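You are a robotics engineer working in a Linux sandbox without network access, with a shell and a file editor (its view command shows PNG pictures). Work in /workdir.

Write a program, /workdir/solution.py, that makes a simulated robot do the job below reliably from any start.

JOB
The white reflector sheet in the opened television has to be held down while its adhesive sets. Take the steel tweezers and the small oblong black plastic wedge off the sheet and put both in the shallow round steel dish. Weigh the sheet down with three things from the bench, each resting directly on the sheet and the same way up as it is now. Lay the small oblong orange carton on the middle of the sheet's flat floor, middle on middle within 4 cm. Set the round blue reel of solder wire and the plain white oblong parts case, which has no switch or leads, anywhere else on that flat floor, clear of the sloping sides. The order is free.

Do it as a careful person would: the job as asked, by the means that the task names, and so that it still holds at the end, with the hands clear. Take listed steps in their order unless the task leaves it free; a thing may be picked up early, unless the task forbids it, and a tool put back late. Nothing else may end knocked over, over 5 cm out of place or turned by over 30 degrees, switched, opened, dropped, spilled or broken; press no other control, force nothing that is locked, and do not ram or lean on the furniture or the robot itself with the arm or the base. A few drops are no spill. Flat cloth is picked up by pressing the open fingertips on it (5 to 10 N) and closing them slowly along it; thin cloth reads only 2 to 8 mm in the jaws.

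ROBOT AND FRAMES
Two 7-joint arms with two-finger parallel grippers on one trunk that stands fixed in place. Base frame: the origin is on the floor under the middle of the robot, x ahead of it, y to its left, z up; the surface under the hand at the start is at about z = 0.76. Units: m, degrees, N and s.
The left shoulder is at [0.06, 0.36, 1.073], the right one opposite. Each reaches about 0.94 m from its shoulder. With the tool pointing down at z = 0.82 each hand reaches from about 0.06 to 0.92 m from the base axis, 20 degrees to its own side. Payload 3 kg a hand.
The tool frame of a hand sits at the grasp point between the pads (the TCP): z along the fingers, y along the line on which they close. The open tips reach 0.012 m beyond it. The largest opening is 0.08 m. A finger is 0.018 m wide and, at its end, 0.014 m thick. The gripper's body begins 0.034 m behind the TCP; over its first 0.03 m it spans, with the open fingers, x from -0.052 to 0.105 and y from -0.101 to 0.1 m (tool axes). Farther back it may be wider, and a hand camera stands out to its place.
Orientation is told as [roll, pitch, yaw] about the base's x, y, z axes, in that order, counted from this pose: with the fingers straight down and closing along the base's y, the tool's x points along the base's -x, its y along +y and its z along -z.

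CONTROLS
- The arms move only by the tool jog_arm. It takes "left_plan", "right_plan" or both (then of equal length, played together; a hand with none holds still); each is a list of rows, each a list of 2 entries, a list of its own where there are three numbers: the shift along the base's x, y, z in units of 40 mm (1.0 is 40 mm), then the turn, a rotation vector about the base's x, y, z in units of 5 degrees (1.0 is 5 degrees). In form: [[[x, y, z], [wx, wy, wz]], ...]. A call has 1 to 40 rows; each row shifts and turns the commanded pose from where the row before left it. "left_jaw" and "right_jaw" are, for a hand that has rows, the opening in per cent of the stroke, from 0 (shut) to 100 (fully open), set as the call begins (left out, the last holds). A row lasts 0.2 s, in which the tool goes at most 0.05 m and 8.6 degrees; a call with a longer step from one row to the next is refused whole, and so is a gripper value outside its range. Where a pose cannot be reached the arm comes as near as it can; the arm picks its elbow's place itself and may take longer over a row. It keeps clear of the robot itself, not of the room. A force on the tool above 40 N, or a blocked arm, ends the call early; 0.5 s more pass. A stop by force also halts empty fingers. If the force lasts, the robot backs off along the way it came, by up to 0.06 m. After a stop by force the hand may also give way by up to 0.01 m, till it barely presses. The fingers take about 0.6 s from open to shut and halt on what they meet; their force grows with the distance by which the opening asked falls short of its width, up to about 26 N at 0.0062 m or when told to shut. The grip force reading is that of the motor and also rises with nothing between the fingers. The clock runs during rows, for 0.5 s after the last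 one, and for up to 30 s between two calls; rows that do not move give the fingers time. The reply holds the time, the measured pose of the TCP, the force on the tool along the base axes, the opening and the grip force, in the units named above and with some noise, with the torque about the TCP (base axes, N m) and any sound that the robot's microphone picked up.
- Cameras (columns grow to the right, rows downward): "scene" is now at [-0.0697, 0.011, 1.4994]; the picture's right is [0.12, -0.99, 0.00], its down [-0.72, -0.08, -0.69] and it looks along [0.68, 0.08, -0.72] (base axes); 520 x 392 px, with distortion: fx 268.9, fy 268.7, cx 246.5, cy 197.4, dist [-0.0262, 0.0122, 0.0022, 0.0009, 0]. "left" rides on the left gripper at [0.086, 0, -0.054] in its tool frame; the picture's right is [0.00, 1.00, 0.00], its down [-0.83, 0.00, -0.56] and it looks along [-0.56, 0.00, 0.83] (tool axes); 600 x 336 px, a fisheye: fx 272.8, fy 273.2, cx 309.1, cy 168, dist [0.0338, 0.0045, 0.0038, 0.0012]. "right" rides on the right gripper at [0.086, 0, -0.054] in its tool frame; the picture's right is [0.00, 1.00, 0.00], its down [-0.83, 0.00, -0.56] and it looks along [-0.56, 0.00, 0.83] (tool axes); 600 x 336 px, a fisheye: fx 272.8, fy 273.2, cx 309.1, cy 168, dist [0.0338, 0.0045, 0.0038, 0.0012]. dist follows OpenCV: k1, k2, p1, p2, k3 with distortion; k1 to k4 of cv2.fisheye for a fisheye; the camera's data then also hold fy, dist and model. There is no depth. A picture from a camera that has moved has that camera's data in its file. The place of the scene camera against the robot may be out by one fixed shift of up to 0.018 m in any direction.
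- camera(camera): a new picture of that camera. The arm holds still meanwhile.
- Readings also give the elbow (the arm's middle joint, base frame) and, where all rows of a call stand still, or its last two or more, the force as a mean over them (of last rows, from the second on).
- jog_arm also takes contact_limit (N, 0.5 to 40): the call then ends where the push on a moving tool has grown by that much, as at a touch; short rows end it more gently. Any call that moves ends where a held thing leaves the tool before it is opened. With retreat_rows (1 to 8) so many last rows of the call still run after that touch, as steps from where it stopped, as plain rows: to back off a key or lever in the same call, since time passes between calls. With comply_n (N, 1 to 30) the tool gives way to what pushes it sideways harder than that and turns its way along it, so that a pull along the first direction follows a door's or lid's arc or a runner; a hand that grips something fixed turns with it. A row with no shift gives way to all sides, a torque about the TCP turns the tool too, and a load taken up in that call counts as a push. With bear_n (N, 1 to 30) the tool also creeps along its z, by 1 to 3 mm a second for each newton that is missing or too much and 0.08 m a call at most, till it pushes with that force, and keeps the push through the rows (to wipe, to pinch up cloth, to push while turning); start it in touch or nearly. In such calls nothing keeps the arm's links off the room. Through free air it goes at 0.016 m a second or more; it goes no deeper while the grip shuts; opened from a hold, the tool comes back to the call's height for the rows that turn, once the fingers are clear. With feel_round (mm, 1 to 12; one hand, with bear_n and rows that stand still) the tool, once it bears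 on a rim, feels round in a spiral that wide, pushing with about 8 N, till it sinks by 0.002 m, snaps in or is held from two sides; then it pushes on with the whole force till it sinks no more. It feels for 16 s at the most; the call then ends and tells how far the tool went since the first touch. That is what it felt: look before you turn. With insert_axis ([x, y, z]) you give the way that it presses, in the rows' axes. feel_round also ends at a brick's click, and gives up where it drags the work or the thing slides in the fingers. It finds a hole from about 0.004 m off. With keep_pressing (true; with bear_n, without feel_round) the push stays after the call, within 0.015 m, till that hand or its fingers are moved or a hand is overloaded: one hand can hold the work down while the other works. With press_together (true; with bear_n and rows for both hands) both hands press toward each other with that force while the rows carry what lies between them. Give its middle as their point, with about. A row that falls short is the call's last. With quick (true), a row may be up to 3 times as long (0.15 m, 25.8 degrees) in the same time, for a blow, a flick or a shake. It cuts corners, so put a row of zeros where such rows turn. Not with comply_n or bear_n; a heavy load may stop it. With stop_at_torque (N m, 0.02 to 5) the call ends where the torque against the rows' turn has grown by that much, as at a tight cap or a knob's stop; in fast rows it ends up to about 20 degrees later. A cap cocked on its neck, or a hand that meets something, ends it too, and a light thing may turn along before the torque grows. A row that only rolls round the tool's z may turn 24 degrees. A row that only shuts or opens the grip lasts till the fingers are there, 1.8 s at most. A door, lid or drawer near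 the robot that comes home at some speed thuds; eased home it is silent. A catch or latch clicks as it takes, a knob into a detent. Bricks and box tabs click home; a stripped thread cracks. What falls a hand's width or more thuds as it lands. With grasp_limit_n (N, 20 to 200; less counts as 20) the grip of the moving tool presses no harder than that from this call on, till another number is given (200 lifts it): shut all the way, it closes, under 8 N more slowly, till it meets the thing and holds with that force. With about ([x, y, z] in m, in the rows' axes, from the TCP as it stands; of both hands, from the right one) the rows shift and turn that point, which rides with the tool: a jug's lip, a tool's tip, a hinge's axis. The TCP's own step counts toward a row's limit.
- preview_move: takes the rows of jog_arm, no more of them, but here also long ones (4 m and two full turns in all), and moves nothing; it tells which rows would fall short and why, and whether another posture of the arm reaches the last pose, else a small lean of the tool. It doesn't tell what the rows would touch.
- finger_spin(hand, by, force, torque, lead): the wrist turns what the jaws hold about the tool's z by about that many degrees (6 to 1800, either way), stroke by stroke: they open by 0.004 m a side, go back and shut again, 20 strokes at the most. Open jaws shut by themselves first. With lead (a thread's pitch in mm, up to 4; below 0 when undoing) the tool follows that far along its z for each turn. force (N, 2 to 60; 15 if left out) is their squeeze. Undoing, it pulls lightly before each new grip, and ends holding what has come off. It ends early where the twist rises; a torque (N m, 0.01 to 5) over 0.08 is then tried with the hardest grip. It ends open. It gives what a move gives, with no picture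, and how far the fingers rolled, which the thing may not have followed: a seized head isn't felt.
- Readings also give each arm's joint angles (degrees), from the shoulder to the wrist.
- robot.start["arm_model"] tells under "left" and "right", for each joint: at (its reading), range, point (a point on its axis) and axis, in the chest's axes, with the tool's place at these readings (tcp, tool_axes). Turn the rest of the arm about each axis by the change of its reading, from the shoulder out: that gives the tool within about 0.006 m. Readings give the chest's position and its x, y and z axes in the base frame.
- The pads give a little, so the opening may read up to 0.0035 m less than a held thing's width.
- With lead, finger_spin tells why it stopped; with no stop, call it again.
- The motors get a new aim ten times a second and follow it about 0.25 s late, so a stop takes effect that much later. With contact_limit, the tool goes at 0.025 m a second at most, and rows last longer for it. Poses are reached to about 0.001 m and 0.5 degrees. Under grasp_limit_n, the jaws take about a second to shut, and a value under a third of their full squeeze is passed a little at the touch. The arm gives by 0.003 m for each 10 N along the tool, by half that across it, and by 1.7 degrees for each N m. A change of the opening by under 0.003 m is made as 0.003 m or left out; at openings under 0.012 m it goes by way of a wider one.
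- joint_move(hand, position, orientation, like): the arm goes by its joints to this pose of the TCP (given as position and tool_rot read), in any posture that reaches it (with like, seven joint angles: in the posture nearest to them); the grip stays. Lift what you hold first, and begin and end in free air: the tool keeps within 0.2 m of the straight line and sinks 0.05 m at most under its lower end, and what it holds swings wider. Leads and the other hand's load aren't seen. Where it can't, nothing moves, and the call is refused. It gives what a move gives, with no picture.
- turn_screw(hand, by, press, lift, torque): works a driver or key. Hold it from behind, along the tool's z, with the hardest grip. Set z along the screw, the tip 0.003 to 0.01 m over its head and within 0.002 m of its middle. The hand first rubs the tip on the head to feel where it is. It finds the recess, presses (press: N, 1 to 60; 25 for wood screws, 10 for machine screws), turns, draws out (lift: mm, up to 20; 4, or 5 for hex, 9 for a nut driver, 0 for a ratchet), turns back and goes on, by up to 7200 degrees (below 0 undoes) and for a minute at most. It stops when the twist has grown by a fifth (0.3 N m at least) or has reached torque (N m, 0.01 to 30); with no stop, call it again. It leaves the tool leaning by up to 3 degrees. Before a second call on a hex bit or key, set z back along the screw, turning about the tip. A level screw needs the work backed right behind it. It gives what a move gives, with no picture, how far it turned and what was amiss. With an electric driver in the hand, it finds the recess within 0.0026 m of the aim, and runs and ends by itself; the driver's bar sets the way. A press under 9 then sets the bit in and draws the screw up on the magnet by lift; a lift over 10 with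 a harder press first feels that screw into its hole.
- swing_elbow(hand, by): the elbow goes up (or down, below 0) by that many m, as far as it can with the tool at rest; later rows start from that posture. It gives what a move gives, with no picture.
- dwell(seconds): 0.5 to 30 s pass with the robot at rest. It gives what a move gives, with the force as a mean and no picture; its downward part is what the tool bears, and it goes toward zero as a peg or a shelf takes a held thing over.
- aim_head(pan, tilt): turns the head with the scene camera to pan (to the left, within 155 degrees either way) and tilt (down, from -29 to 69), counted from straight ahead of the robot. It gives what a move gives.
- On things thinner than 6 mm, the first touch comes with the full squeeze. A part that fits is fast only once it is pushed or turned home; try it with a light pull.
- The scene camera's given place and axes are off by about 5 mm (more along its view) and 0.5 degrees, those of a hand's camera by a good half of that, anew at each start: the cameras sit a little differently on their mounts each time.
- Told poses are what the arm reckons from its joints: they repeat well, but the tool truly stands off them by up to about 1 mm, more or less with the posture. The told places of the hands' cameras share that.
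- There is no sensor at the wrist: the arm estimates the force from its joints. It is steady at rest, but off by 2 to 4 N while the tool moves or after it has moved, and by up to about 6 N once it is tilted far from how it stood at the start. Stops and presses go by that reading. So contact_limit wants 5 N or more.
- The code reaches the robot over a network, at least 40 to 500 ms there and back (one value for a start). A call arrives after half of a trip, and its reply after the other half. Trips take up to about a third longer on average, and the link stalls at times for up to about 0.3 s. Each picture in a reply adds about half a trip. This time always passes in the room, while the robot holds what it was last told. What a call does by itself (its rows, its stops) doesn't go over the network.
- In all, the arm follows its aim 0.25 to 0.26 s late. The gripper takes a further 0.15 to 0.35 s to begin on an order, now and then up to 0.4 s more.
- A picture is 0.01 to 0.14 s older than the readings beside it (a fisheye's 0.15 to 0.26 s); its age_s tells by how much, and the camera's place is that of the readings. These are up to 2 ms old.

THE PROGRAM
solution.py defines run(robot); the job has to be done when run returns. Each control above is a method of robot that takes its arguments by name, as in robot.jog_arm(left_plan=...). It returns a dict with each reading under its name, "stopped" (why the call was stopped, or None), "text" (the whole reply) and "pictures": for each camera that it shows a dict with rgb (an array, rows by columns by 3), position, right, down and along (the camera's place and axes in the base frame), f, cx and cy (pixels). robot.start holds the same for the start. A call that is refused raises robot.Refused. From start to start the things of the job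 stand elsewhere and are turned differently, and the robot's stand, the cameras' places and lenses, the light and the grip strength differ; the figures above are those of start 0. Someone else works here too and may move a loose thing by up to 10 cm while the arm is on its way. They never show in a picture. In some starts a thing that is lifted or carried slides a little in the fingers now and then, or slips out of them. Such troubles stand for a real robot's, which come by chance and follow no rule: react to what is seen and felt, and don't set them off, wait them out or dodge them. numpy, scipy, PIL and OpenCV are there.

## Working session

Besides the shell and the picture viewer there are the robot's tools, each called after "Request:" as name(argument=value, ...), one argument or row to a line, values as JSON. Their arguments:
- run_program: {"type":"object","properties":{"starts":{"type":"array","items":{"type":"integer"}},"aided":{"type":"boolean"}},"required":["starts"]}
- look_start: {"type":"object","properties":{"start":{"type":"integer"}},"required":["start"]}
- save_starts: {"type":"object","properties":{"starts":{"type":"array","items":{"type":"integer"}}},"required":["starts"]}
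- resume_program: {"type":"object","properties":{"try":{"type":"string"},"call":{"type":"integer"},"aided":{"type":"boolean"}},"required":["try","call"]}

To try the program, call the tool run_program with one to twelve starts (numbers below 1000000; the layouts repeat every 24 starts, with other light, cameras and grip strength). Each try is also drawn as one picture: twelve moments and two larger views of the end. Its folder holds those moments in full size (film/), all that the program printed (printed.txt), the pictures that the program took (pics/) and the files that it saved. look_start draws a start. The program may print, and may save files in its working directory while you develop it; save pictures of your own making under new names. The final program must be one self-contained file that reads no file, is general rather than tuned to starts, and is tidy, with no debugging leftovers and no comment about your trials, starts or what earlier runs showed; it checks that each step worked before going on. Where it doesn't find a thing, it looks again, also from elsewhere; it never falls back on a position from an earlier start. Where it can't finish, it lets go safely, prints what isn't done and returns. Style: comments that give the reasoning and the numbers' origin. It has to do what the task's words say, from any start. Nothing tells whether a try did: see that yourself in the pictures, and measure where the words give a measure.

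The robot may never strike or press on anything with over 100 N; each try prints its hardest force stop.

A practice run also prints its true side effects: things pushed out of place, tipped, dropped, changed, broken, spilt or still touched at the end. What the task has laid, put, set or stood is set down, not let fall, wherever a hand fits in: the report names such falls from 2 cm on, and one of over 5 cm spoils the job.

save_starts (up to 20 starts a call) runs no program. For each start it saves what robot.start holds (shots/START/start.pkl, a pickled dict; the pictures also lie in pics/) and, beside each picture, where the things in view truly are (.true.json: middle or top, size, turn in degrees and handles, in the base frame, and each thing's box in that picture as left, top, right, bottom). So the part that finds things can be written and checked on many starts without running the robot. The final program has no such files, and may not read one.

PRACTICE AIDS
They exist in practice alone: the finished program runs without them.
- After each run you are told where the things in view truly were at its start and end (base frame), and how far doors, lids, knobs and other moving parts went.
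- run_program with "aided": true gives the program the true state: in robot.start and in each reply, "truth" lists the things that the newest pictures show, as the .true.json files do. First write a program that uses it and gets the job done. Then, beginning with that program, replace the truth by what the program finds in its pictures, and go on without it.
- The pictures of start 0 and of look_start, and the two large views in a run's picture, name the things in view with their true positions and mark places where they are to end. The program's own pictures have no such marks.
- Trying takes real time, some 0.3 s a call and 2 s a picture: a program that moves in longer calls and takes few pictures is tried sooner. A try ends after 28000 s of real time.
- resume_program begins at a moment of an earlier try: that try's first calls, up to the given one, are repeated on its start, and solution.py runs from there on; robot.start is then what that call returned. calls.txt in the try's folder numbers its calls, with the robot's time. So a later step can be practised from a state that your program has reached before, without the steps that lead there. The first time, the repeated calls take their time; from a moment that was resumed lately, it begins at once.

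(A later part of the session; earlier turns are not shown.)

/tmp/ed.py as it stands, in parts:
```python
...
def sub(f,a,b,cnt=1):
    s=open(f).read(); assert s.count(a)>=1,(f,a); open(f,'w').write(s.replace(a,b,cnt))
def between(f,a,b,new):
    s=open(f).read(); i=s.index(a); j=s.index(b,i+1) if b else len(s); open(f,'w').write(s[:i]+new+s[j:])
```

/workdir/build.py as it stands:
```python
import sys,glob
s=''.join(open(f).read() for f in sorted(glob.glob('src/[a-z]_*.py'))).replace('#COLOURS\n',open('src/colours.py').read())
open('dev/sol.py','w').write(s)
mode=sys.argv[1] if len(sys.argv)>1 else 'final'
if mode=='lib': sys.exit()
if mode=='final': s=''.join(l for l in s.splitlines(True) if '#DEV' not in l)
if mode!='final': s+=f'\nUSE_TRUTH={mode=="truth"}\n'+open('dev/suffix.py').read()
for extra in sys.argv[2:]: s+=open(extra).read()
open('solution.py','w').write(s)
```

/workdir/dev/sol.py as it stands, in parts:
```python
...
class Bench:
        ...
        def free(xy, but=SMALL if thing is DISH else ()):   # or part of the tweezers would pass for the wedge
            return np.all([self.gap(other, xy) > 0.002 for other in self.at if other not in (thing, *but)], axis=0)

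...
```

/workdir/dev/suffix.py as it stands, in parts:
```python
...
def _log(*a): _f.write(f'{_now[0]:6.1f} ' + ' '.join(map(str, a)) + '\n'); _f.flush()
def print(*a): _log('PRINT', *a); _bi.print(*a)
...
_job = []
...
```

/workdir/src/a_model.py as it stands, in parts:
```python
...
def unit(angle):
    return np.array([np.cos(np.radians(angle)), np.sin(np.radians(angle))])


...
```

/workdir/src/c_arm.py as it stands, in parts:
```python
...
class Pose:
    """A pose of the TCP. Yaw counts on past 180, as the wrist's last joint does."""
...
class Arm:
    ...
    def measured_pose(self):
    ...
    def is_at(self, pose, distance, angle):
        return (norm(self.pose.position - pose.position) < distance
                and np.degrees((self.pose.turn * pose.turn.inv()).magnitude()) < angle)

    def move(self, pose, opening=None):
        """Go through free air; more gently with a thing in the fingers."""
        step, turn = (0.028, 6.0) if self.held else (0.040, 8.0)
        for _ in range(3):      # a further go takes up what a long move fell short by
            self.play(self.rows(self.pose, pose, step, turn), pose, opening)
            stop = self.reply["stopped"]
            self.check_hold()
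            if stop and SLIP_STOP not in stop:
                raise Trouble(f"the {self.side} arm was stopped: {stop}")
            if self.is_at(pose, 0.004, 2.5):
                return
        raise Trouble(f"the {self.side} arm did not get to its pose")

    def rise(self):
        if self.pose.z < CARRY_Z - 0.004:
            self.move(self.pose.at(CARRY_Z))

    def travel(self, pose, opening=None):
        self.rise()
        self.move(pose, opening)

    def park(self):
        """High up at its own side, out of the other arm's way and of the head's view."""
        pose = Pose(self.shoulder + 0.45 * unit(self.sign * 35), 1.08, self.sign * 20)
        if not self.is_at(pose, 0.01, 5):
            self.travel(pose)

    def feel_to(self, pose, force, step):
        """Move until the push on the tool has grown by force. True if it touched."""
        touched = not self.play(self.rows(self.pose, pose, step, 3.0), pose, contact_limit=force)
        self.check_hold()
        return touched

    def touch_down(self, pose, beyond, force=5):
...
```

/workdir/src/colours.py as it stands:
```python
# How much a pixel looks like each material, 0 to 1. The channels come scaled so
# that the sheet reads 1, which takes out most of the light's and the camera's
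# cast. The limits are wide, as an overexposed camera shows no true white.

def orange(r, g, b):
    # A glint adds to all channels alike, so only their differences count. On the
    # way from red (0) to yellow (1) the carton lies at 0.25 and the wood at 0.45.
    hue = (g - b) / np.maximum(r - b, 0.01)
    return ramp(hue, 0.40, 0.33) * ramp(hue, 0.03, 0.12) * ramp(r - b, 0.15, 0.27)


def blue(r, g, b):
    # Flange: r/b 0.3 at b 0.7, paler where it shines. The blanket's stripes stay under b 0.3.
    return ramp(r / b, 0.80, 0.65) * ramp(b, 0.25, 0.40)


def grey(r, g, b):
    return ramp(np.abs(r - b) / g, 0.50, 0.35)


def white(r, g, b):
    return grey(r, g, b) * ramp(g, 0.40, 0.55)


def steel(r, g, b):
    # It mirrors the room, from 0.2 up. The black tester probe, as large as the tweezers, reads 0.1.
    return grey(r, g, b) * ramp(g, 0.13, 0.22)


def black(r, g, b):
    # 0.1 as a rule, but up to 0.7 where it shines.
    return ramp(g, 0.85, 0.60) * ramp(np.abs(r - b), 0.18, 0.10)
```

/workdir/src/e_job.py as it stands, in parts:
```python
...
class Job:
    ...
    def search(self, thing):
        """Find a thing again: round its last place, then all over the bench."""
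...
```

```bash
cd /workdir && cat > dev/q.py <<'E'
import sys,re,glob,numpy as np
for d in sys.argv[1:]:
    out=[]
    for side in ('left','right'):
        L=[(float(l.split()[0]),eval(re.search(r'q (\[[^]]*\])',l).group(1))) for l in open(d+'/log.txt') if f'jog {side}' in l]
        Q=np.array([q for t,q in L]); i=np.abs(Q[:,2]).argmax(); first=next((t for t,q in L if abs(q[2])>60),None)
        out.append(f'{side} max q3 {Q[i,2]} first {first} end {Q[-1]}')
    print(d[5:],*out)
E
python3 dev/q.py runs/012* runs/013*
```

```text
012_start12 left max q3 -46 first None end [ -4 -20 -29 136 -10  62  -6] right max q3 -22 first None end [-13 -18 -21 135  -7  62  -9]
012_start5 left max q3 32 first None end [-15 -18 -19 136  -7  61 -10] right max q3 41 first None end [-33 -17  -2 136   0  61 -15]
012_start6 left max q3 -32 first None end [-31 -17  -4 136  -1  61 -14] right max q3 -38 first None end [  6 -22 -38 135 -15  63  -3]
013_start48 left max q3 49 first None end [-44 -17   8 136   3  62 -17] right max q3 -20 first None end [-17 -18 -17 136  -6  62 -11]
013_start49 left max q3 26 first None end [-26 -17  -8 136  -3  62 -12] right max q3 -24 first None end [-12 -18 -21 136  -8  62  -9]
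013_start50 left max q3 114 first 151.9 end [-14 -18 -19 135  -6  62 -10] right max q3 -32 first None end [ -2 -20 -31 136 -11  62  -6]
013_start51 left max q3 -38 first None end [ -1 -20 -32 136 -12  62  -6] right max q3 37 first None end [ -6 -19 -28 136 -10  62  -8]
013_start52 left max q3 145 first 768.4 end [-110  -45   63  133   41   76  -48] right max q3 115 first 1367.7 end [-124   72  115  130  -60   96   32]
013_start55 left max q3 36 first None end [-39 -17   3 136   1  62 -16] right max q3 -31 first None end [ -4 -20 -29 135 -11  62  -6]
013_start56 left max q3 136 first 650.5 end [-106  -39   61  134   36   72  -44] right max q3 117 first 1298.3 end [-124   73  115  130  -60   97   32]
013_start57 left max q3 30 first None end [-34 -17  -1 136   0  61 -15] right max q3 -23 first None end [-15 -18 -19 136  -6  62 -10]
013_start58 left max q3 33 first None end [-27 -17  -8 136  -2  62 -14] right max q3 -24 first None end [-13 -18 -21 136  -7  62 -10]
013_start59 left max q3 47 first None end [-50 -18  14 136   5  61 -19] right max q3 38 first None end [-14 -18 -20 136  -7  61 -10]
```

```bash
cd /workdir && cat > /tmp/e.py <<'E'
import sys; sys.path.insert(0,'dev')
from ed import *
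A,B,C,D,E=['src/'+n for n in ('a_model.py','b_vision.py','c_arm.py','d_plan.py','e_job.py')]
sub(C,"    def move(self, pose, opening=None):","    def move(self, pose, opening=None, within=(0.004, 2.5)):")
sub(C,"if self.is_at(pose, 0.004, 2.5):","if self.is_at(pose, *within):")
between(C,'    def travel(','    def feel_to(','''    def travel(self, pose, opening=None):
        """Rise, then go to a pose that only has to be met roughly: the work there begins with a look."""
        self.rise()
        self.move(pose, opening, within=(0.03, 10))

    def park(self):
        """High up at its own side, out of the other arm's way and of the head's view."""
        pose = Pose(self.shoulder + 0.45 * unit(self.sign * 35), 1.08, self.sign * 20)
        if not self.is_at(pose, 0.03, 10):
            self.travel(pose)
            # Near a joint's stop the elbow swings out, and may stay there. It reaches best from on top.
            if abs(self.reply[f"{self.side}_joint angles"][2]) > 45:
                self.reply = self.robot.swing_elbow(hand=self.side, by=0.3)
                self.pose = self.measured_pose()

''')
E
python3 /tmp/e.py; sh dev/f.sh 013_start52 752 770 200; cat > /tmp/x.py <<'E'

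def _run(robot):
    job = Job(robot); L, R = job.arms
    R.park(); L.park()
    for a, s in ((L, 1), (R, -1)):
        a.travel(Pose(np.array([.30, s*.2]), .86, -s*170)); a.travel(Pose(np.array([.497, -s*.268]), .86, -s*180, np.array([22., 0])))
        a.travel(Pose(np.array([.25, s*.30]), .86, -s*190))
        a.travel(Pose(a.shoulder + 0.45 * unit(s * 35), 1.04, s * 20)); print(a.reply[a.side + '_joint angles'], a.reply[a.side + '_elbow'])
        a.park(); print(a.reply[a.side + '_joint angles'], a.reply[a.side + '_elbow'], a.reply['stopped'], a.reply['time'])
    print(a.reply['text'][:200])
E
python3 build.py log /tmp/x.py
```

```text
 753.1   jog right 3 {} [0.4489,0.1679,0.8605] [-0.1,0.1,90.1] F [1.3,-0.5,0.0] w 0.0735 q [55,34,-2,103,1,44,-37]  
 753.1 CONFIRM right white parts case
 754.2   jog right 2 {'right_jaw': 100.0} [0.449,0.1681,0.8802] [-0.1,0.1,90.1] F [1.8,0.6,1.4] w 0.0801 q [55,32,-2,103,1,46,-37]  
 755.3   jog right 2 {} [0.449,0.1682,0.88] [0.0,0.1,90.1] F [1.7,0.6,1.6] w 0.0801 q [55,32,-2,103,1,46,-37]  
 755.3 FIND white parts case pic 110 r 0.05 [0.4487 0.1668] 90 s=0.75 err=[-0.3 -0.2] true ([0.449,0.167,0.786],90.0,0) 0.5s
 755.3 APPROACH reel of solder wire
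 761.7   jog right 22 {} [0.4299,-0.6175,1.0801] [-0.1,-0.1,-20.1] F [1.5,1.0,1.1] w 0.0801 q [9,-23,-40,135,-16,63,-2]  
 768.4   jog left 29 {'left_jaw': 100.0} [0.4976,-0.2697,0.8591] [-0.2,21.9,179.9] F [-0.1,0.3,0.9] w 0.0801 q [-93,-57,142,81,18,41,-127]  
 769.5   jog left 2 {} [0.4981,-0.2692,0.8589] [0.0,21.9,-180.0] F [0.3,0.2,0.8] w 0.0801 q [-93,-57,142,81,18,41,-127]  
 769.5 FIND reel of solder wire pic 111 r 0.13 [ 0.4982 -0.269 ] 0 s=0.75 err=[-0.8  0. ] true ([0.499,-0.269,0.773],-9.0,0) 0.0s
```

Request:
run_program(
  starts=[52],
  aided=true,
)

```text
start 52: the program crashed; ended at 24 s after 7 calls; force stops 0; side effects: none; picture: runs/014_start52/film.png
truly, at the start (base frame, m): steel tweezers middle [0.439, 0.242, 0.773], turned -4.0 degrees; steel screw dish middle [0.502, -0.122, 0.774], turned -154.0 degrees; black plastic wedge middle [0.448, 0.13, 0.777], turned -91.0 degrees; orange carton middle [0.88, 0.311, 0.775], turned 58.0 degrees; backlight pan of the television top [0.445, 0.35, 0.773], turned -90.0 degrees; white parts case middle [0.321, -0.102, 0.777], turned 84.0 degrees; reel of solder wire middle [0.499, -0.269, 0.773], turned -9.0 degrees; red probe of the LED tester middle [0.6, -0.123, 0.766], turned -98.0 degrees; black probe of the LED tester middle [0.63, -0.123, 0.766], turned -98.0 degrees; red lead of the LED tester middle [0.631, 0.344, 0.764]; black lead of the LED tester middle [0.641, 0.329, 0.764]; heart pattern blanket middle [0.635, 0.243, 0.761], its own corners [[0.26, 0.733, 0.761], [0.26, -0.215, 0.761], [1.01, -0.215, 0.761], [1.01, 0.582, 0.761]], 100% lying open; white reflector sheet middle [0.451, 0.349, 0.782], its own corners [[0.251, 0.698, 0.809], [0.251, 0.002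, 0.809], [0.652, 0.002, 0.808], [0.652, 0.698, 0.808]], 100% lying open; opened television middle [0.45, 0.348, 0.788], turned -90.0 degrees; sprung leg of the steel tweezers middle [0.438, 0.242, 0.776], turned to 3.4 degrees (shut 0.0, open 4.0); black stand foot of the television middle [0.714, 0.479, 0.768], turned -164.0 degrees
truly, at the end (base frame, m): steel tweezers middle [0.439, 0.242, 0.773], turned -4.0 degrees; steel screw dish middle [0.502, -0.122, 0.774], turned -154.0 degrees; black plastic wedge middle [0.448, 0.13, 0.777], turned -91.0 degrees; orange carton middle [0.88, 0.311, 0.775], turned 58.0 degrees; backlight pan of the television top [0.445, 0.35, 0.773], turned -90.0 degrees; white parts case middle [0.321, -0.102, 0.777], turned 84.0 degrees; reel of solder wire middle [0.499, -0.269, 0.773], turned -9.0 degrees; sprung leg of the steel tweezers middle [0.438, 0.242, 0.776], turned to 3.4 degrees (shut 0.0, open 4.0); white reflector sheet middle [0.451, 0.349, 0.782], its own corners [[0.251, 0.698, 0.809], [0.251, 0.002, 0.809], [0.652, 0.002, 0.808], [0.652, 0.698, 0.808]], 100% lying open; opened television middle [0.45, 0.348, 0.788], turned -90.0 degrees; heart pattern blanket middle [0.635, 0.243, 0.761], its own corners [[0.26, 0.733, 0.761], [0.26, -0.215, 0.761], [1.01, -0.215, 0.761], [1.01, 0.582, 0.761]], 100% lying open; red lead of the LED tester middle [0.631, 0.344, 0.764]; black lead of the LED tester middle [0.641, 0.329, 0.764]; white diffuser plate middle [0.635, -0.545, 0.761], turned 0.0 degrees
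truly, parts that move: sprung leg of the steel tweezers turns from 0 (shut) to 4 (open) degrees: 3.4 at the start, 3.4 to 3.4 on the way, 3.4 at the end; red rocker switch of the LED tester turns from -12 (shut) to 12 (open) degrees: -12 at the start, -12 to -12 on the way, -12 at the end; top drawer of the chest slides from 0 (shut) to 380 (open) mm: 0 at the start, 0 to 0 on the way, 0 at the end
Traceback (most recent call last):
  File "solution.py", line 1475, in run
    try: _run(_Rob(robot))
         ~~~~^^^^^^^^^^^^^
  File "solution.py", line 1487, in _run
    a.travel(Pose(np.array([.25, s*.30]), .86, -s*190))
    ~~~~~~~~^^^^^^^^^^^^^^^^^^^^^^^^^^^^^^^^^^^^^^^^^^^
  File "solution.py", line 762, in travel
    self.move(pose, opening, within=(0.03, 10))
    ~~~~~~~~~^^^^^^^^^^^^^^^^^^^^^^^^^^^^^^^^^^
  File "solution.py", line 753, in move
    raise Trouble(f"the {self.side} arm did not get to its pose")
<run_path>.Trouble: the left arm did not get to its pose
```

```bash
cd /workdir && cut -c1-170 runs/014_start52/log.txt | head -8; cat > /tmp/x.py <<'E'

def _run(robot):
    job = Job(robot); L, R = job.arms
    R.park(); L.park()
    for a, s in ((L, 1), (R, -1)):
        try:
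            a.travel(Pose(np.array([.497, -s*.268]), .86, -s*180, np.array([22., 0])))
            a.travel(Pose(np.array([.45, s*.5]), .86, -s*90))
        except Trouble as t: print(t)
        a.travel(Pose(a.shoulder + 0.45 * unit(s * 35), 1.04, s * 20)); print(a.reply[a.side + '_joint angles'], a.reply[a.side + '_elbow'])
        a.park(); print(a.reply[a.side + '_joint angles'], a.reply[a.side + '_elbow'], a.reply['stopped'], a.reply['time'])
    print(a.reply['text'][:200])
E
python3 build.py log /tmp/x.py
```

```text
   3.2   jog right 13 {} [0.4286, -0.6191, 1.0803] [0.1, -0.1, -20.2] F [0.1, 1.2, 1.3] w 0.0801 q [-11, -18, -22, 136, -8, 62, -9]  
   5.9   jog left 10 {} [0.4284, 0.6183, 1.0793] [-0.3, 0.0, 20.0] F [-1.1, -0.1, 1.3] w 0.0801 q [-14, -18, -20, 136, -6, 62, -10]  
  11.6   jog left 25 {} [0.2991, 0.2005, 0.8587] [0.1, 0.2, -170.3] F [0.2, 0.5, 0.9] w 0.0801 q [73, -22, -54, 174, -44, 26, -108]  
  15.1   jog left 14 {} [0.4958, -0.2678, 0.8585] [0.0, 21.8, -179.9] F [-0.6, 1.0, 0.4] w 0.0801 q [84, 55, -34, 82, 12, 40, -124]  
  21.7   jog left 17 {} [0.2877, 0.2148, 0.8592] [-0.5, 3.2, 171.5] F [0.5, 0.7, 0.2] w 0.0801 q [-22, -63, 86, 174, 84, 60, -204]  
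  22.7   jog left 4 {} [0.2873, 0.218, 0.8586] [-0.5, 3.2, 171.5] F [0.2, -0.8, 0.5] w 0.0801 q [-23, -79, 90, 174, 90, 76, -205]  
  23.6   jog left 4 {} [0.287, 0.2189, 0.8585] [-0.5, 3.3, 171.5] F [0.8, -0.5, 0.4] w 0.0801 q [-23, -79, 90, 174, 90, 76, -205]  
  23.6 Traceback (most recent call last):
```

Request:
run_program(
  starts=[52],
  aided=true,
)

```text
start 52: the program ran to its end; ended at 40 s after 10 calls; force stops 0; side effects: none; picture: runs/015_start52/film.png
truly, at the start (base frame, m): steel tweezers middle [0.439, 0.242, 0.773], turned -4.0 degrees; steel screw dish middle [0.502, -0.122, 0.774], turned -154.0 degrees; black plastic wedge middle [0.448, 0.13, 0.777], turned -91.0 degrees; orange carton middle [0.88, 0.311, 0.775], turned 58.0 degrees; backlight pan of the television top [0.445, 0.35, 0.773], turned -90.0 degrees; white parts case middle [0.321, -0.102, 0.777], turned 84.0 degrees; reel of solder wire middle [0.499, -0.269, 0.773], turned -9.0 degrees; red probe of the LED tester middle [0.6, -0.123, 0.766], turned -98.0 degrees; black probe of the LED tester middle [0.63, -0.123, 0.766], turned -98.0 degrees; red lead of the LED tester middle [0.631, 0.344, 0.764]; black lead of the LED tester middle [0.641, 0.329, 0.764]; heart pattern blanket middle [0.635, 0.243, 0.761], its own corners [[0.26, 0.733, 0.761], [0.26, -0.215, 0.761], [1.01, -0.215, 0.761], [1.01, 0.582, 0.761]], 100% lying open; white reflector sheet middle [0.451, 0.349, 0.782], its own corners [[0.251, 0.698, 0.809], [0.251, 0.002, 0.809], [0.652, 0.002, 0.808], [0.652, 0.698, 0.808]], 100% lying open; opened television middle [0.45, 0.348, 0.788], turned -90.0 degrees; sprung leg of the steel tweezers middle [0.438, 0.242, 0.776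], turned to 3.4 degrees (shut 0.0, open 4.0); black stand foot of the television middle [0.714, 0.479, 0.768], turned -164.0 degrees
truly, at the end (base frame, m): steel tweezers middle [0.439, 0.242, 0.773], turned -4.0 degrees; steel screw dish middle [0.502, -0.122, 0.774], turned -154.0 degrees; black plastic wedge middle [0.448, 0.13, 0.777], turned -91.0 degrees; orange carton middle [0.88, 0.311, 0.775], turned 58.0 degrees; backlight pan of the television top [0.445, 0.35, 0.773], turned -90.0 degrees; white parts case middle [0.321, -0.102, 0.777], turned 84.0 degrees; reel of solder wire middle [0.499, -0.269, 0.773], turned -9.0 degrees; red lead of the multimeter middle [0.439, 0.739, 0.758]; black lead of the multimeter middle [0.399, 0.738, 0.746]; white diffuser plate middle [0.635, -0.545, 0.761], turned 0.0 degrees; white reflector sheet middle [0.451, 0.349, 0.782], its own corners [[0.251, 0.698, 0.809], [0.251, 0.002, 0.809], [0.652, 0.002, 0.808], [0.652, 0.698, 0.808]], 100% lying open; opened television middle [0.45, 0.348, 0.788], turned -90.0 degrees; LED strip tester middle [0.732, 0.683, 0.78], turned -92.0 degrees; red rocker switch of the LED tester middle [0.754, 0.647, 0.779], turned to -12.0 degrees (shut -12.0, open 12.0); black stand foot of the television middle [0.714, 0.479, 0.768], turned -164.0 degrees
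truly, parts that move: sprung leg of the steel tweezers turns from 0 (shut) to 4 (open) degrees: 3.4 at the start, 3.4 to 3.4 on the way, 3.4 at the end; red rocker switch of the LED tester turns from -12 (shut) to 12 (open) degrees: -12 at the start, -12 to -12 on the way, -12 at the end; top drawer of the chest slides from 0 (shut) to 380 (open) mm: 0 at the start, 0 to 0 on the way, 0 at the end
[-27.9, -14.9, -6.9, 139.6, -2.0, 55.1, -13.4] [0.0532, 0.3681, 1.3989]
[-27.7, -17.5, -6.8, 135.9, -2.2, 61.4, -13.3] [0.0409, 0.3609, 1.3989] None 22.4
[-22.4, -15.1, -12.3, 139.8, -3.8, 54.8, -11.8] [0.0491, -0.374, 1.3991]
[-22.4, -17.6, -12.0, 136.0, -4.1, 61.1, -11.7] [0.0359, -0.3689, 1.3989] None 40.3
time: 40.3
left_position: [0.4284, 0.6181, 1.0811]
left_tool_rot: [-0.1, -0.1, 19.8]
left_ft_force: [-0.8, -0.1, 0.2]
left_ft_torque: [-0.01, -0.09, 0.12]
left_width: 0.0801
left_grip_force: 0.0
left_
```

```bash
cd /workdir && cat > /tmp/x.py <<'E'

_run0 = _run
def _run(robot):
    _run0(robot)
    a = _job[0].arms[0]
    a.travel(Pose(a.shoulder + 0.45 * unit(35), 1.04, 20))
    a.reply = robot.swing_elbow(hand='left', by=-0.25); a.pose = a.measured_pose(); _log('ELBOW', a.reply['left_joint angles'], a.reply['left_elbow'])
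    a.park(); _log('ELBOW', a.reply['left_joint angles'], a.reply['left_elbow'], a.reply['stopped'])
E
python3 build.py log /tmp/x.py
```

```text
(no output)
```

Request:
run_program(
  starts=[52,56,58,55,53,54,60,61],
  aided=true,
)

```text
start 52: the program ran to its end; ended at 330 s after 188 calls; force stops 0; side effects: none; picture: runs/016_start52/film.png
truly, at the start (base frame, m): steel tweezers middle [0.439, 0.242, 0.773], turned -4.0 degrees; steel screw dish middle [0.502, -0.122, 0.774], turned -154.0 degrees; black plastic wedge middle [0.448, 0.13, 0.777], turned -91.0 degrees; orange carton middle [0.88, 0.311, 0.775], turned 58.0 degrees; backlight pan of the television top [0.445, 0.35, 0.773], turned -90.0 degrees; white parts case middle [0.321, -0.102, 0.777], turned 84.0 degrees; reel of solder wire middle [0.499, -0.269, 0.773], turned -9.0 degrees; red probe of the LED tester middle [0.6, -0.123, 0.766], turned -98.0 degrees; black probe of the LED tester middle [0.63, -0.123, 0.766], turned -98.0 degrees; red lead of the LED tester middle [0.631, 0.344, 0.764]; black lead of the LED tester middle [0.641, 0.329, 0.764]; heart pattern blanket middle [0.635, 0.243, 0.761], its own corners [[0.26, 0.733, 0.761], [0.26, -0.215, 0.761], [1.01, -0.215, 0.761], [1.01, 0.582, 0.761]], 100% lying open; white reflector sheet middle [0.451, 0.349, 0.782], its own corners [[0.251, 0.698, 0.809], [0.251, 0.002, 0.809], [0.652, 0.002, 0.808], [0.652, 0.698, 0.808]], 100% lying open; opened television middle [0.45, 0.348, 0.788], turned -90.0 degrees; sprung leg of the steel tweezers middle [0.438, 0.242, 0.776], turned to 3.4 degrees (shut 0.0, open 4.0); black stand foot of the television middle [0.714, 0.479, 0.768], turned -164.0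 degrees
truly, at the end (base frame, m): steel tweezers middle [0.507, -0.146, 0.781], turned -100.0 degrees; steel screw dish middle [0.503, -0.12, 0.774], turned -154.0 degrees; black plastic wedge middle [0.492, -0.12, 0.77], turned -99.0 degrees; orange carton middle [0.448, 0.35, 0.785], turned 90.0 degrees; backlight pan of the television top [0.445, 0.35, 0.773], turned -90.0 degrees; white parts case middle [0.45, 0.165, 0.786], turned 90.0 degrees; reel of solder wire middle [0.448, 0.56, 0.785], turned 102.0 degrees; red lead of the multimeter middle [0.439, 0.739, 0.758]; black lead of the multimeter middle [0.399, 0.738, 0.746]; white diffuser plate middle [0.635, -0.545, 0.761], turned 0.0 degrees; white reflector sheet middle [0.451, 0.348, 0.782], its own corners [[0.251, 0.697, 0.809], [0.251, 0.001, 0.808], [0.651, 0.001, 0.808], [0.652, 0.696, 0.809]], 100% lying open; opened television middle [0.45, 0.348, 0.788], turned -90.0 degrees; LED strip tester middle [0.732, 0.683, 0.78], turned -92.0 degrees; black stand foot of the television middle [0.714, 0.479, 0.768], turned -164.0 degrees; red rocker switch of the LED tester middle [0.754, 0.647, 0.779], turned to -12.0 degrees (shut -12.0, open 12.0)
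truly, parts that move: sprung leg of the steel tweezers turns from 0 (shut) to 4 (open) degrees: 3.4 at the start, 3.3 to 3.4 on the way, 3.4 at the end; red rocker switch of the LED tester turns from -12 (shut) to 12 (open) degrees: -12 at the start, -12 to -12 on the way, -12 at the end; top drawer of the chest slides from 0 (shut) to 380 (open) mm: 0 at the start, 0 to 0 on the way, 0 at the end; second drawer of the chest slides from 0 (shut) to 380 (open) mm: 0 at the start, 0 to 0 on the way, 0 at the end
Done: tweezers and wedge are in the dish; carton, reel and case rest on the sheet.

start 56: the program ran to its end; ended at 339 s after 170 calls; force stops 0; side effects: none; picture: runs/016_start56/film.png
truly, at the start (base frame, m): steel tweezers middle [0.389, 0.242, 0.773], turned -4.0 degrees; steel screw dish middle [0.45, -0.1, 0.774], turned -90.0 degrees; black plastic wedge middle [0.398, 0.13, 0.777], turned -90.0 degrees; orange carton middle [0.772, 0.295, 0.775], turned 162.0 degrees; backlight pan of the television top [0.395, 0.35, 0.773], turned -90.0 degrees; white parts case middle [0.338, -0.092, 0.777], turned 101.0 degrees; reel of solder wire middle [0.399, -0.283, 0.773], turned 135.0 degrees; red probe of the LED tester middle [0.55, -0.123, 0.766], turned -98.0 degrees; white reflector sheet middle [0.401, 0.349, 0.782], its own corners [[0.201, 0.698, 0.809], [0.201, 0.002, 0.809], [0.602, 0.002, 0.808], [0.602, 0.698, 0.808]], 100% lying open; black probe of the LED tester middle [0.58, -0.123, 0.766], turned -98.0 degrees; opened television middle [0.4, 0.348, 0.788], turned -90.0 degrees; sprung leg of the steel tweezers middle [0.388, 0.242, 0.776], turned to 3.4 degrees (shut 0.0, open 4.0); red lead of the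 LED tester middle [0.581, 0.344, 0.764]; black lead of the LED tester middle [0.591, 0.329, 0.764]; heart pattern blanket middle [0.585, 0.243, 0.761], its own corners [[0.21, 0.733, 0.761], [0.21, -0.215, 0.761], [0.96, -0.215, 0.761], [0.96, 0.582, 0.761]], 100% lying open; black stand foot of the television middle [0.664, 0.479, 0.768], turned -164.0 degrees
truly, at the end (base frame, m): steel tweezers middle [0.454, -0.123, 0.781], turned -100.0 degrees; steel screw dish middle [0.451, -0.1, 0.774], turned -90.0 degrees; black plastic wedge middle [0.44, -0.098, 0.77], turned -99.0 degrees; orange carton middle [0.396, 0.35, 0.785], turned 90.0 degrees; backlight pan of the television top [0.395, 0.35, 0.773], turned -90.0 degrees; white parts case middle [0.394, 0.165, 0.786], turned 90.0 degrees; reel of solder wire middle [0.393, 0.556, 0.785], turned -165.0 degrees; red lead of the multimeter middle [0.389, 0.739, 0.758]; white diffuser plate middle [0.585, -0.545, 0.761], turned 0.0 degrees; black lead of the multimeter middle [0.349, 0.738, 0.746]; white reflector sheet middle [0.402, 0.348, 0.783], its own corners [[0.202, 0.697, 0.808], [0.201, 0.001, 0.808], [0.602, 0.0, 0.808], [0.603, 0.696, 0.811]], 100% lying open; opened television middle [0.4, 0.348, 0.788], turned -90.0 degrees; LED strip tester middle [0.682, 0.683, 0.78], turned -92.0 degrees; red rocker switch of the LED tester middle [0.704, 0.647, 0.779], turned to -12.0 degrees (shut -12.0, open 12.0); black stand foot of the television middle [0.664, 0.479, 0.768], turned -164.0 degrees; red lead of the LED tester middle [0.581, 0.344, 0.764]
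truly, parts that move: sprung leg of the steel tweezers turns from 0 (shut) to 4 (open) degrees: 3.4 at the start, 3.3 to 3.4 on the way, 3.4 at the end; red rocker switch of the LED tester turns from -12 (shut) to 12 (open) degrees: -12 at the start, -12 to -12 on the way, -12 at the end; top drawer of the chest slides from 0 (shut) to 380 (open) mm: 0 at the start, 0 to 0 on the way, 0 at the end; range dial of the multimeter turns from -180 (shut) to 180 (open) degrees: -0 at the start, -0 to -0 on the way, -0 at the end
Done: tweezers and wedge are in the dish; carton, reel and case rest on the sheet.

start 58: the program ran to its end; ended at 272 s after 159 calls; force stops 0; side effects: none; picture: runs/016_start58/film.png
truly, at the start (base frame, m): steel tweezers middle [0.389, 0.242, 0.773], turned -4.0 degrees; steel screw dish middle [0.452, -0.173, 0.774], turned -97.0 degrees; black plastic wedge middle [0.398, 0.131, 0.777], turned -81.0 degrees; orange carton middle [0.764, 0.333, 0.775], turned -9.0 degrees; backlight pan of the television top [0.395, 0.35, 0.773], turned -90.0 degrees; white parts case middle [0.251, -0.154, 0.777], turned 142.0 degrees; reel of solder wire middle [0.312, -0.255, 0.773], turned 85.0 degrees; white reflector sheet middle [0.401, 0.349, 0.782], its own corners [[0.201, 0.698, 0.809], [0.201, 0.002, 0.809], [0.602, 0.002, 0.808], [0.602, 0.698, 0.808]], 100% lying open; opened television middle [0.4, 0.348, 0.788], turned -90.0 degrees; sprung leg of the steel tweezers middle [0.388, 0.242, 0.776], turned to 3.4 degrees (shut 0.0, open 4.0); black probe of the LED tester middle [0.58, -0.122, 0.766], turned -98.0 degrees; red probe of the LED tester middle [0.55, -0.122, 0.766], turned -98.0 degrees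; heart pattern blanket middle [0.585, 0.243, 0.761], its own corners [[0.21, 0.733, 0.761], [0.21, -0.215, 0.761], [0.96, -0.215, 0.761], [0.96, 0.582, 0.761]], 100% lying open; red lead of the LED tester middle [0.581, 0.344, 0.764]; black lead of the LED tester middle [0.591, 0.329, 0.764]; black stand foot of the television middle [0.664, 0.479, 0.768], turned -164.0 degrees
truly, at the end (base frame, m): steel tweezers middle [0.454, -0.198, 0.781], turned -70.0 degrees; steel screw dish middle [0.453, -0.174, 0.774], turned -97.0 degrees; black plastic wedge middle [0.465, -0.173, 0.77], turned -79.0 degrees; orange carton middle [0.39, 0.354, 0.785], turned -90.0 degrees; backlight pan of the television top [0.395, 0.35, 0.773], turned -90.0 degrees; white parts case middle [0.39, 0.174, 0.786], turned 90.0 degrees; reel of solder wire middle [0.393, 0.565, 0.785], turned 115.0 degrees; red lead of the multimeter middle [0.389, 0.739, 0.758]; white diffuser plate middle [0.585, -0.545, 0.761], turned 0.0 degrees; black lead of the multimeter middle [0.349, 0.738, 0.746]; white reflector sheet middle [0.401, 0.349, 0.782], its own corners [[0.2, 0.697, 0.811], [0.201, 0.001, 0.808], [0.602, 0.002, 0.809], [0.6, 0.698, 0.808]], 100% lying open; opened television middle [0.4, 0.348, 0.788], turned -90.0 degrees; LED strip tester middle [0.682, 0.683, 0.78], turned -92.0 degrees; red rocker switch of the LED tester middle [0.703, 0.647, 0.779], turned to -12.0 degrees (shut -12.0, open 12.0); black stand foot of the television middle [0.664, 0.479, 0.768], turned -164.0 degrees; red lead of the LED tester middle [0.581, 0.344, 0.764]
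truly, parts that move: sprung leg of the steel tweezers turns from 0 (shut) to 4 (open) degrees: 3.4 at the start, 3.3 to 3.6 on the way, 3.4 at the end; red rocker switch of the LED tester turns from -12 (shut) to 12 (open) degrees: -12 at the start, -12 to -12 on the way, -12 at the end; top drawer of the chest slides from 0 (shut) to 380 (open) mm: 0 at the start, 0 to 0 on the way, 0 at the end
Done: tweezers and wedge are in the dish; carton, reel and case rest on the sheet.

start 55: the program ran to its end; ended at 306 s after 178 calls; force stops 0; side effects: none; picture: runs/016_start55/film.png
truly, at the start (base frame, m): steel tweezers middle [0.489, 0.192, 0.773], turned -4.0 degrees; steel screw dish middle [0.536, -0.184, 0.774], turned 38.0 degrees; black plastic wedge middle [0.498, 0.08, 0.777], turned -91.0 degrees; orange carton middle [0.827, 0.013, 0.775], turned -154.0 degrees; backlight pan of the television top [0.495, 0.3, 0.773], turned -90.0 degrees; white parts case middle [0.4, -0.226, 0.777], turned -82.0 degrees; reel of solder wire middle [0.428, -0.354, 0.773], turned 109.0 degrees; white reflector sheet middle [0.501, 0.299, 0.782], its own corners [[0.301, 0.648, 0.809], [0.301, -0.048, 0.809], [0.702, -0.048, 0.808], [0.702, 0.648, 0.808]], 100% lying open; opened television middle [0.5, 0.298, 0.788], turned -90.0 degrees; sprung leg of the steel tweezers middle [0.488, 0.192, 0.776], turned to 3.4 degrees (shut 0.0, open 4.0); red lead of the LED tester middle [0.681, 0.294, 0.764]; black lead of the LED tester middle [0.691, 0.279, 0.764]; heart pattern blanket middle [0.685, 0.193, 0.761], its own corners [[0.31, 0.683, 0.761], [0.31, -0.265, 0.761], [1.06, -0.265, 0.761], [1.06, 0.532, 0.761]], 100% lying open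; red probe of the LED tester middle [0.65, -0.173, 0.766], turned -98.0 degrees; black probe of the LED tester middle [0.68, -0.173, 0.766], turned -98.0 degrees; black stand foot of the television middle [0.764, 0.429, 0.768], turned -164.0 degrees
truly, at the end (base frame, m): steel tweezers middle [0.546, -0.207, 0.781], turned -90.0 degrees; steel screw dish middle [0.536, -0.183, 0.774], turned 39.0 degrees; black plastic wedge middle [0.527, -0.185, 0.77], turned -89.0 degrees; orange carton middle [0.491, 0.301, 0.785], turned -90.0 degrees; backlight pan of the television top [0.495, 0.3, 0.773], turned -90.0 degrees; white parts case middle [0.492, 0.116, 0.786], turned -90.0 degrees; reel of solder wire middle [0.492, 0.508, 0.785], turned -131.0 degrees; red lead of the multimeter middle [0.489, 0.689, 0.758]; black lead of the multimeter middle [0.449, 0.688, 0.746]; white diffuser plate middle [0.685, -0.595, 0.761], turned 0.0 degrees; white reflector sheet middle [0.501, 0.298, 0.782], its own corners [[0.301, 0.647, 0.809], [0.301, -0.049, 0.809], [0.702, -0.049, 0.808], [0.701, 0.647, 0.808]], 100% lying open; opened television middle [0.5, 0.298, 0.788], turned -90.0 degrees
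truly, parts that move: sprung leg of the steel tweezers turns from 0 (shut) to 4 (open) degrees: 3.4 at the start, 3.4 to 3.6 on the way, 3.4 at the end; top drawer of the chest slides from 0 (shut) to 380 (open) mm: 0 at the start, 0 to 0 on the way, 0 at the end; second drawer of the chest slides from 0 (shut) to 380 (open) mm: 0 at the start, 0 to 0 on the way, 0 at the end; range dial of the multimeter turns from -180 (shut) to 180 (open) degrees: -0 at the start, -0 to -0 on the way, -0 at the end
Done: tweezers and wedge are in the dish; carton, reel and case rest on the sheet.

start 53: the program ran to its end; ended at 317 s after 161 calls; force stops 0; side effects: none; picture: runs/016_start53/film.png
truly, at the start (base frame, m): steel tweezers middle [0.389, 0.142, 0.773], turned -4.0 degrees; steel screw dish middle [0.463, -0.217, 0.774], turned 175.0 degrees; black plastic wedge middle [0.398, 0.03, 0.777], turned -91.0 degrees; orange carton middle [0.8, -0.08, 0.775], turned 10.0 degrees; backlight pan of the television top [0.395, 0.25, 0.773], turned -90.0 degrees; white parts case middle [0.31, -0.174, 0.777], turned -174.0 degrees; reel of solder wire middle [0.497, -0.399, 0.773], turned 38.0 degrees; heart pattern blanket middle [0.585, 0.143, 0.761], its own corners [[0.21, 0.633, 0.761], [0.21, -0.315, 0.761], [0.96, -0.315, 0.761], [0.96, 0.482, 0.761]], 100% lying open; black lead of the LED tester middle [0.591, 0.229, 0.764]; sprung leg of the steel tweezers middle [0.388, 0.142, 0.776], turned to 3.4 degrees (shut 0.0, open 4.0); red lead of the LED tester middle [0.581, 0.244, 0.764]; red probe of the LED tester middle [0.55, -0.223, 0.766], turned -98.0 degrees; white reflector sheet middle [0.401, 0.249, 0.782], its own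 corners [[0.201, 0.598, 0.809], [0.201, -0.098, 0.809], [0.602, -0.098, 0.808], [0.602, 0.598, 0.808]], 100% lying open; black probe of the LED tester middle [0.58, -0.223, 0.766], turned -98.0 degrees; opened television middle [0.4, 0.248, 0.788], turned -90.0 degrees; black stand foot of the television middle [0.664, 0.379, 0.768], turned -164.0 degrees
truly, at the end (base frame, m): steel tweezers middle [0.461, -0.239, 0.781], turned -95.0 degrees; steel screw dish middle [0.463, -0.217, 0.774], turned 175.0 degrees; black plastic wedge middle [0.451, -0.217, 0.77], turned -100.0 degrees; orange carton middle [0.393, 0.244, 0.785], turned 90.0 degrees; backlight pan of the television top [0.395, 0.25, 0.773], turned -90.0 degrees; white parts case middle [0.391, 0.07, 0.786], turned -90.0 degrees; reel of solder wire middle [0.395, 0.367, 0.785], turned 173.0 degrees; red lead of the multimeter middle [0.389, 0.639, 0.758]; black lead of the multimeter middle [0.349, 0.638, 0.746]; white diffuser plate middle [0.585, -0.645, 0.761], turned 0.0 degrees; LED strip tester middle [0.682, 0.583, 0.78], turned -92.0 degrees; range dial of the multimeter middle [0.691, 0.78, 0.809], turned to -0.0 degrees (shut -180.0, open 180.0); red rocker switch of the LED tester middle [0.704, 0.547, 0.779], turned to -12.0 degrees (shut -12.0, open 12.0)
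truly, parts that move: sprung leg of the steel tweezers turns from 0 (shut) to 4 (open) degrees: 3.4 at the start, 3.3 to 3.4 on the way, 3.4 at the end; range dial of the multimeter turns from -180 (shut) to 180 (open) degrees: -0 at the start, -0 to -0 on the way, -0 at the end; red rocker switch of the LED tester turns from -12 (shut) to 12 (open) degrees: -12 at the start, -12 to -12 on the way, -12 at the end; top drawer of the chest slides from 0 (shut) to 380 (open) mm: 0 at the start, 0 to 0 on the way, 0 at the end
Done: tweezers and wedge are in the dish; carton, reel and case rest on the sheet.

start 54: the program ran to its end; ended at 292 s after 161 calls; force stops 0; side effects: none; picture: runs/016_start54/film.png
truly, at the start (base frame, m): steel tweezers middle [0.389, 0.192, 0.773], turned -4.0 degrees; steel screw dish middle [0.448, -0.177, 0.774], turned 38.0 degrees; black plastic wedge middle [0.398, 0.08, 0.777], turned -90.0 degrees; orange carton middle [0.74, -0.01, 0.775], turned 131.0 degrees; backlight pan of the television top [0.395, 0.3, 0.773], turned -90.0 degrees; white parts case middle [0.273, -0.252, 0.777], turned 160.0 degrees; reel of solder wire middle [0.412, -0.301, 0.773], turned -83.0 degrees; heart pattern blanket middle [0.585, 0.193, 0.761], its own corners [[0.21, 0.683, 0.761], [0.21, -0.265, 0.761], [0.96, -0.265, 0.761], [0.96, 0.532, 0.761]], 100% lying open; black lead of the LED tester middle [0.591, 0.279, 0.764]; red lead of the LED tester middle [0.581, 0.294, 0.764]; sprung leg of the steel tweezers middle [0.388, 0.192, 0.776], turned to 3.4 degrees (shut 0.0, open 4.0); white reflector sheet middle [0.401, 0.299, 0.782], its own corners [[0.201, 0.648, 0.809], [0.201, -0.048, 0.809],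 [0.602, -0.048, 0.808], [0.602, 0.648, 0.808]], 100% lying open; opened television middle [0.4, 0.298, 0.788], turned -90.0 degrees; red probe of the LED tester middle [0.55, -0.173, 0.766], turned -98.0 degrees; black probe of the LED tester middle [0.58, -0.173, 0.766], turned -98.0 degrees; black stand foot of the television middle [0.664, 0.429, 0.768], turned -164.0 degrees
truly, at the end (base frame, m): steel tweezers middle [0.44, -0.202, 0.781], turned -91.0 degrees; steel screw dish middle [0.448, -0.178, 0.774], turned 38.0 degrees; black plastic wedge middle [0.459, -0.179, 0.77], turned -89.0 degrees; orange carton middle [0.393, 0.297, 0.785], turned 90.0 degrees; backlight pan of the television top [0.395, 0.3, 0.773], turned -90.0 degrees; white parts case middle [0.391, 0.12, 0.786], turned 90.0 degrees; reel of solder wire middle [0.393, 0.51, 0.785], turned -8.0 degrees; red lead of the multimeter middle [0.389, 0.689, 0.758]; black lead of the multimeter middle [0.349, 0.688, 0.746]; white diffuser plate middle [0.585, -0.595, 0.761], turned 0.0 degrees; LED strip tester middle [0.682, 0.633, 0.78], turned -92.0 degrees; red rocker switch of the LED tester middle [0.704, 0.597, 0.779], turned to -12.0 degrees (shut -12.0, open 12.0); range dial of the multimeter middle [0.691, 0.83, 0.809], turned to -0.0 degrees (shut -180.0, open 180.0); black stand foot of the television middle [0.664, 0.429, 0.768], turned -164.0 degrees; white reflector sheet middle [0.401, 0.299, 0.782], its own corners [[0.201, 0.648, 0.809], [0.201, -0.048, 0.809], [0.602, -0.048, 0.808], [0.602, 0.648, 0.808]], 100% lying open; opened television middle [0.4, 0.298, 0.788], turned -90.0 degrees
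truly, parts that move: sprung leg of the steel tweezers turns from 0 (shut) to 4 (open) degrees: 3.4 at the start, 3.4 to 3.6 on the way, 3.4 at the end; red rocker switch of the LED tester turns from -12 (shut) to 12 (open) degrees: -12 at the start, -12 to -12 on the way, -12 at the end; range dial of the multimeter turns from -180 (shut) to 180 (open) degrees: -0 at the start, -0 to -0 on the way, -0 at the end; top drawer of the chest slides from 0 (shut) to 380 (open) mm: 0 at the start, 0 to 0 on the way, 0 at the end; second drawer of the chest slides from 0 (shut) to 380 (open) mm: 0 at the start, 0 to 0 on the way, 0 at the end
Done: tweezers and wedge are in the dish; carton, reel and case rest on the sheet.

start 60: the program ran to its end; ended at 353 s after 184 calls; force stops 0; side effects: none; picture: runs/016_start60/film.png
truly, at the start (base frame, m): steel tweezers middle [0.389, 0.192, 0.773], turned -4.0 degrees; steel screw dish middle [0.429, -0.219, 0.774], turned -44.0 degrees; black plastic wedge middle [0.398, 0.08, 0.777], turned -91.0 degrees; orange carton middle [0.665, -0.025, 0.775], turned -108.0 degrees; backlight pan of the television top [0.395, 0.3, 0.773], turned -90.0 degrees; white parts case middle [0.27, -0.22, 0.777], turned -124.0 degrees; reel of solder wire middle [0.329, -0.337, 0.773], turned -93.0 degrees; black lead of the LED tester middle [0.591, 0.279, 0.764]; heart pattern blanket middle [0.585, 0.193, 0.761], its own corners [[0.21, 0.683, 0.761], [0.21, -0.265, 0.761], [0.96, -0.265, 0.761], [0.96, 0.532, 0.761]], 100% lying open; red lead of the LED tester middle [0.581, 0.294, 0.764]; white reflector sheet middle [0.401, 0.299, 0.782], its own corners [[0.201, 0.648, 0.809], [0.201, -0.048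, 0.809], [0.602, -0.048, 0.808], [0.602, 0.648, 0.808]], 100% lying open; opened television middle [0.4, 0.298, 0.788], turned -90.0 degrees; black probe of the LED tester middle [0.58, -0.173, 0.766], turned -98.0 degrees; sprung leg of the steel tweezers middle [0.388, 0.192, 0.776], turned to 3.4 degrees (shut 0.0, open 4.0); red probe of the LED tester middle [0.55, -0.173, 0.766], turned -98.0 degrees; black stand foot of the television middle [0.664, 0.429, 0.768], turned -164.0 degrees
truly, at the end (base frame, m): steel tweezers middle [0.42, -0.244, 0.781], turned -90.0 degrees; steel screw dish middle [0.428, -0.219, 0.774], turned -44.0 degrees; black plastic wedge middle [0.439, -0.22, 0.77], turned -91.0 degrees; orange carton middle [0.395, 0.297, 0.785], turned -91.0 degrees; backlight pan of the television top [0.395, 0.3, 0.773], turned -90.0 degrees; white parts case middle [0.395, 0.124, 0.786], turned -90.0 degrees; reel of solder wire middle [0.39, 0.513, 0.785], turned -5.0 degrees; red lead of the multimeter middle [0.389, 0.689, 0.758]; black lead of the multimeter middle [0.349, 0.688, 0.746]; white diffuser plate middle [0.585, -0.595, 0.761], turned 0.0 degrees; LED strip tester middle [0.682, 0.633, 0.78], turned -92.0 degrees; red rocker switch of the LED tester middle [0.704, 0.597, 0.779], turned to -12.0 degrees (shut -12.0, open 12.0); range dial of the multimeter middle [0.691, 0.83, 0.809], turned to -0.0 degrees (shut -180.0, open 180.0); black stand foot of the television middle [0.664, 0.429, 0.768], turned -164.0 degrees; white reflector sheet middle [0.401, 0.298, 0.782], its own corners [[0.201, 0.647, 0.809], [0.201, -0.049, 0.809], [0.601, -0.049, 0.808], [0.602, 0.646, 0.808]], 100% lying open; opened television middle [0.4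, 0.298, 0.788], turned -90.0 degrees
truly, parts that move: sprung leg of the steel tweezers turns from 0 (shut) to 4 (open) degrees: 3.4 at the start, 3.4 to 3.6 on the way, 3.4 at the end; red rocker switch of the LED tester turns from -12 (shut) to 12 (open) degrees: -12 at the start, -12 to -12 on the way, -12 at the end; range dial of the multimeter turns from -180 (shut) to 180 (open) degrees: -0 at the start, -0 to -0 on the way, -0 at the end; top drawer of the chest slides from 0 (shut) to 380 (open) mm: 0 at the start, 0 to 0 on the way, 0 at the end
Note: the orange carton slipped out of the fingers.
Done: tweezers and wedge are in the dish; carton, reel and case rest on the sheet.

start 61: the program ran to its end; ended at 351 s after 206 calls; force stops 0; side effects: none; picture: runs/016_start61/film.png
truly, at the start (base frame, m): steel tweezers middle [0.439, 0.142, 0.773], turned -4.0 degrees; steel screw dish middle [0.506, -0.239, 0.774], turned -21.0 degrees; black plastic wedge middle [0.448, 0.03, 0.777], turned -90.0 degrees; orange carton middle [0.831, -0.071, 0.775], turned -12.0 degrees; backlight pan of the television top [0.445, 0.25, 0.773], turned -90.0 degrees; white parts case middle [0.357, -0.264, 0.777], turned -156.0 degrees; reel of solder wire middle [0.449, -0.38, 0.773], turned 24.0 degrees; heart pattern blanket middle [0.635, 0.143, 0.761], its own corners [[0.26, 0.633, 0.761], [0.26, -0.315, 0.761], [1.01, -0.315, 0.761], [1.01, 0.482, 0.761]], 100% lying open; black lead of the LED tester middle [0.641, 0.229, 0.764]; red lead of the LED tester middle [0.631, 0.244, 0.764]; red probe of the LED tester middle [0.6, -0.222, 0.766], turned -98.0 degrees; black probe of the LED tester middle [0.63, -0.222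, 0.766], turned -98.0 degrees; sprung leg of the steel tweezers middle [0.438, 0.142, 0.776], turned to 3.4 degrees (shut 0.0, open 4.0); white reflector sheet middle [0.451, 0.249, 0.782], its own corners [[0.251, 0.598, 0.809], [0.251, -0.098, 0.809], [0.652, -0.098, 0.808], [0.652, 0.598, 0.808]], 100% lying open; opened television middle [0.45, 0.248, 0.788], turned -90.0 degrees; black stand foot of the television middle [0.714, 0.379, 0.768], turned -164.0 degrees
truly, at the end (base frame, m): steel tweezers middle [0.508, -0.257, 0.781], turned -84.0 degrees; steel screw dish middle [0.505, -0.235, 0.774], turned -20.0 degrees; black plastic wedge middle [0.495, -0.237, 0.77], turned -89.0 degrees; orange carton middle [0.444, 0.243, 0.785], turned -91.0 degrees; backlight pan of the television top [0.445, 0.25, 0.773], turned -90.0 degrees; white parts case middle [0.443, 0.067, 0.786], turned -90.0 degrees; reel of solder wire middle [0.445, 0.455, 0.785], turned 157.0 degrees; red probe of the multimeter middle [0.422, 0.654, 0.764], turned 0.0 degrees; red lead of the multimeter middle [0.439, 0.639, 0.758]; black lead of the multimeter middle [0.399, 0.638, 0.746]; white diffuser plate middle [0.635, -0.645, 0.761], turned 0.0 degrees; LED strip tester middle [0.732, 0.583, 0.78], turned -92.0 degrees; range dial of the multimeter middle [0.741, 0.78, 0.809], turned to -0.0 degrees (shut -180.0, open 180.0)
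truly, parts that move: sprung leg of the steel tweezers turns from 0 (shut) to 4 (open) degrees: 3.4 at the start, 3.4 to 3.6 on the way, 3.4 at the end; range dial of the multimeter turns from -180 (shut) to 180 (open) degrees: -0 at the start, -0 to -0 on the way, -0 at the end; red rocker switch of the LED tester turns from -12 (shut) to 12 (open) degrees: -12 at the start, -12 to -12 on the way, -12 at the end; top drawer of the chest slides from 0 (shut) to 380 (open) mm: 0 at the start, 0 to 0 on the way, 0 at the end; second drawer of the chest slides from 0 (shut) to 380 (open) mm: 0 at the start, 0 to 0 on the way, 0 at the end
Done: tweezers and wedge are in the dish; carton, reel and case rest on the sheet.
```

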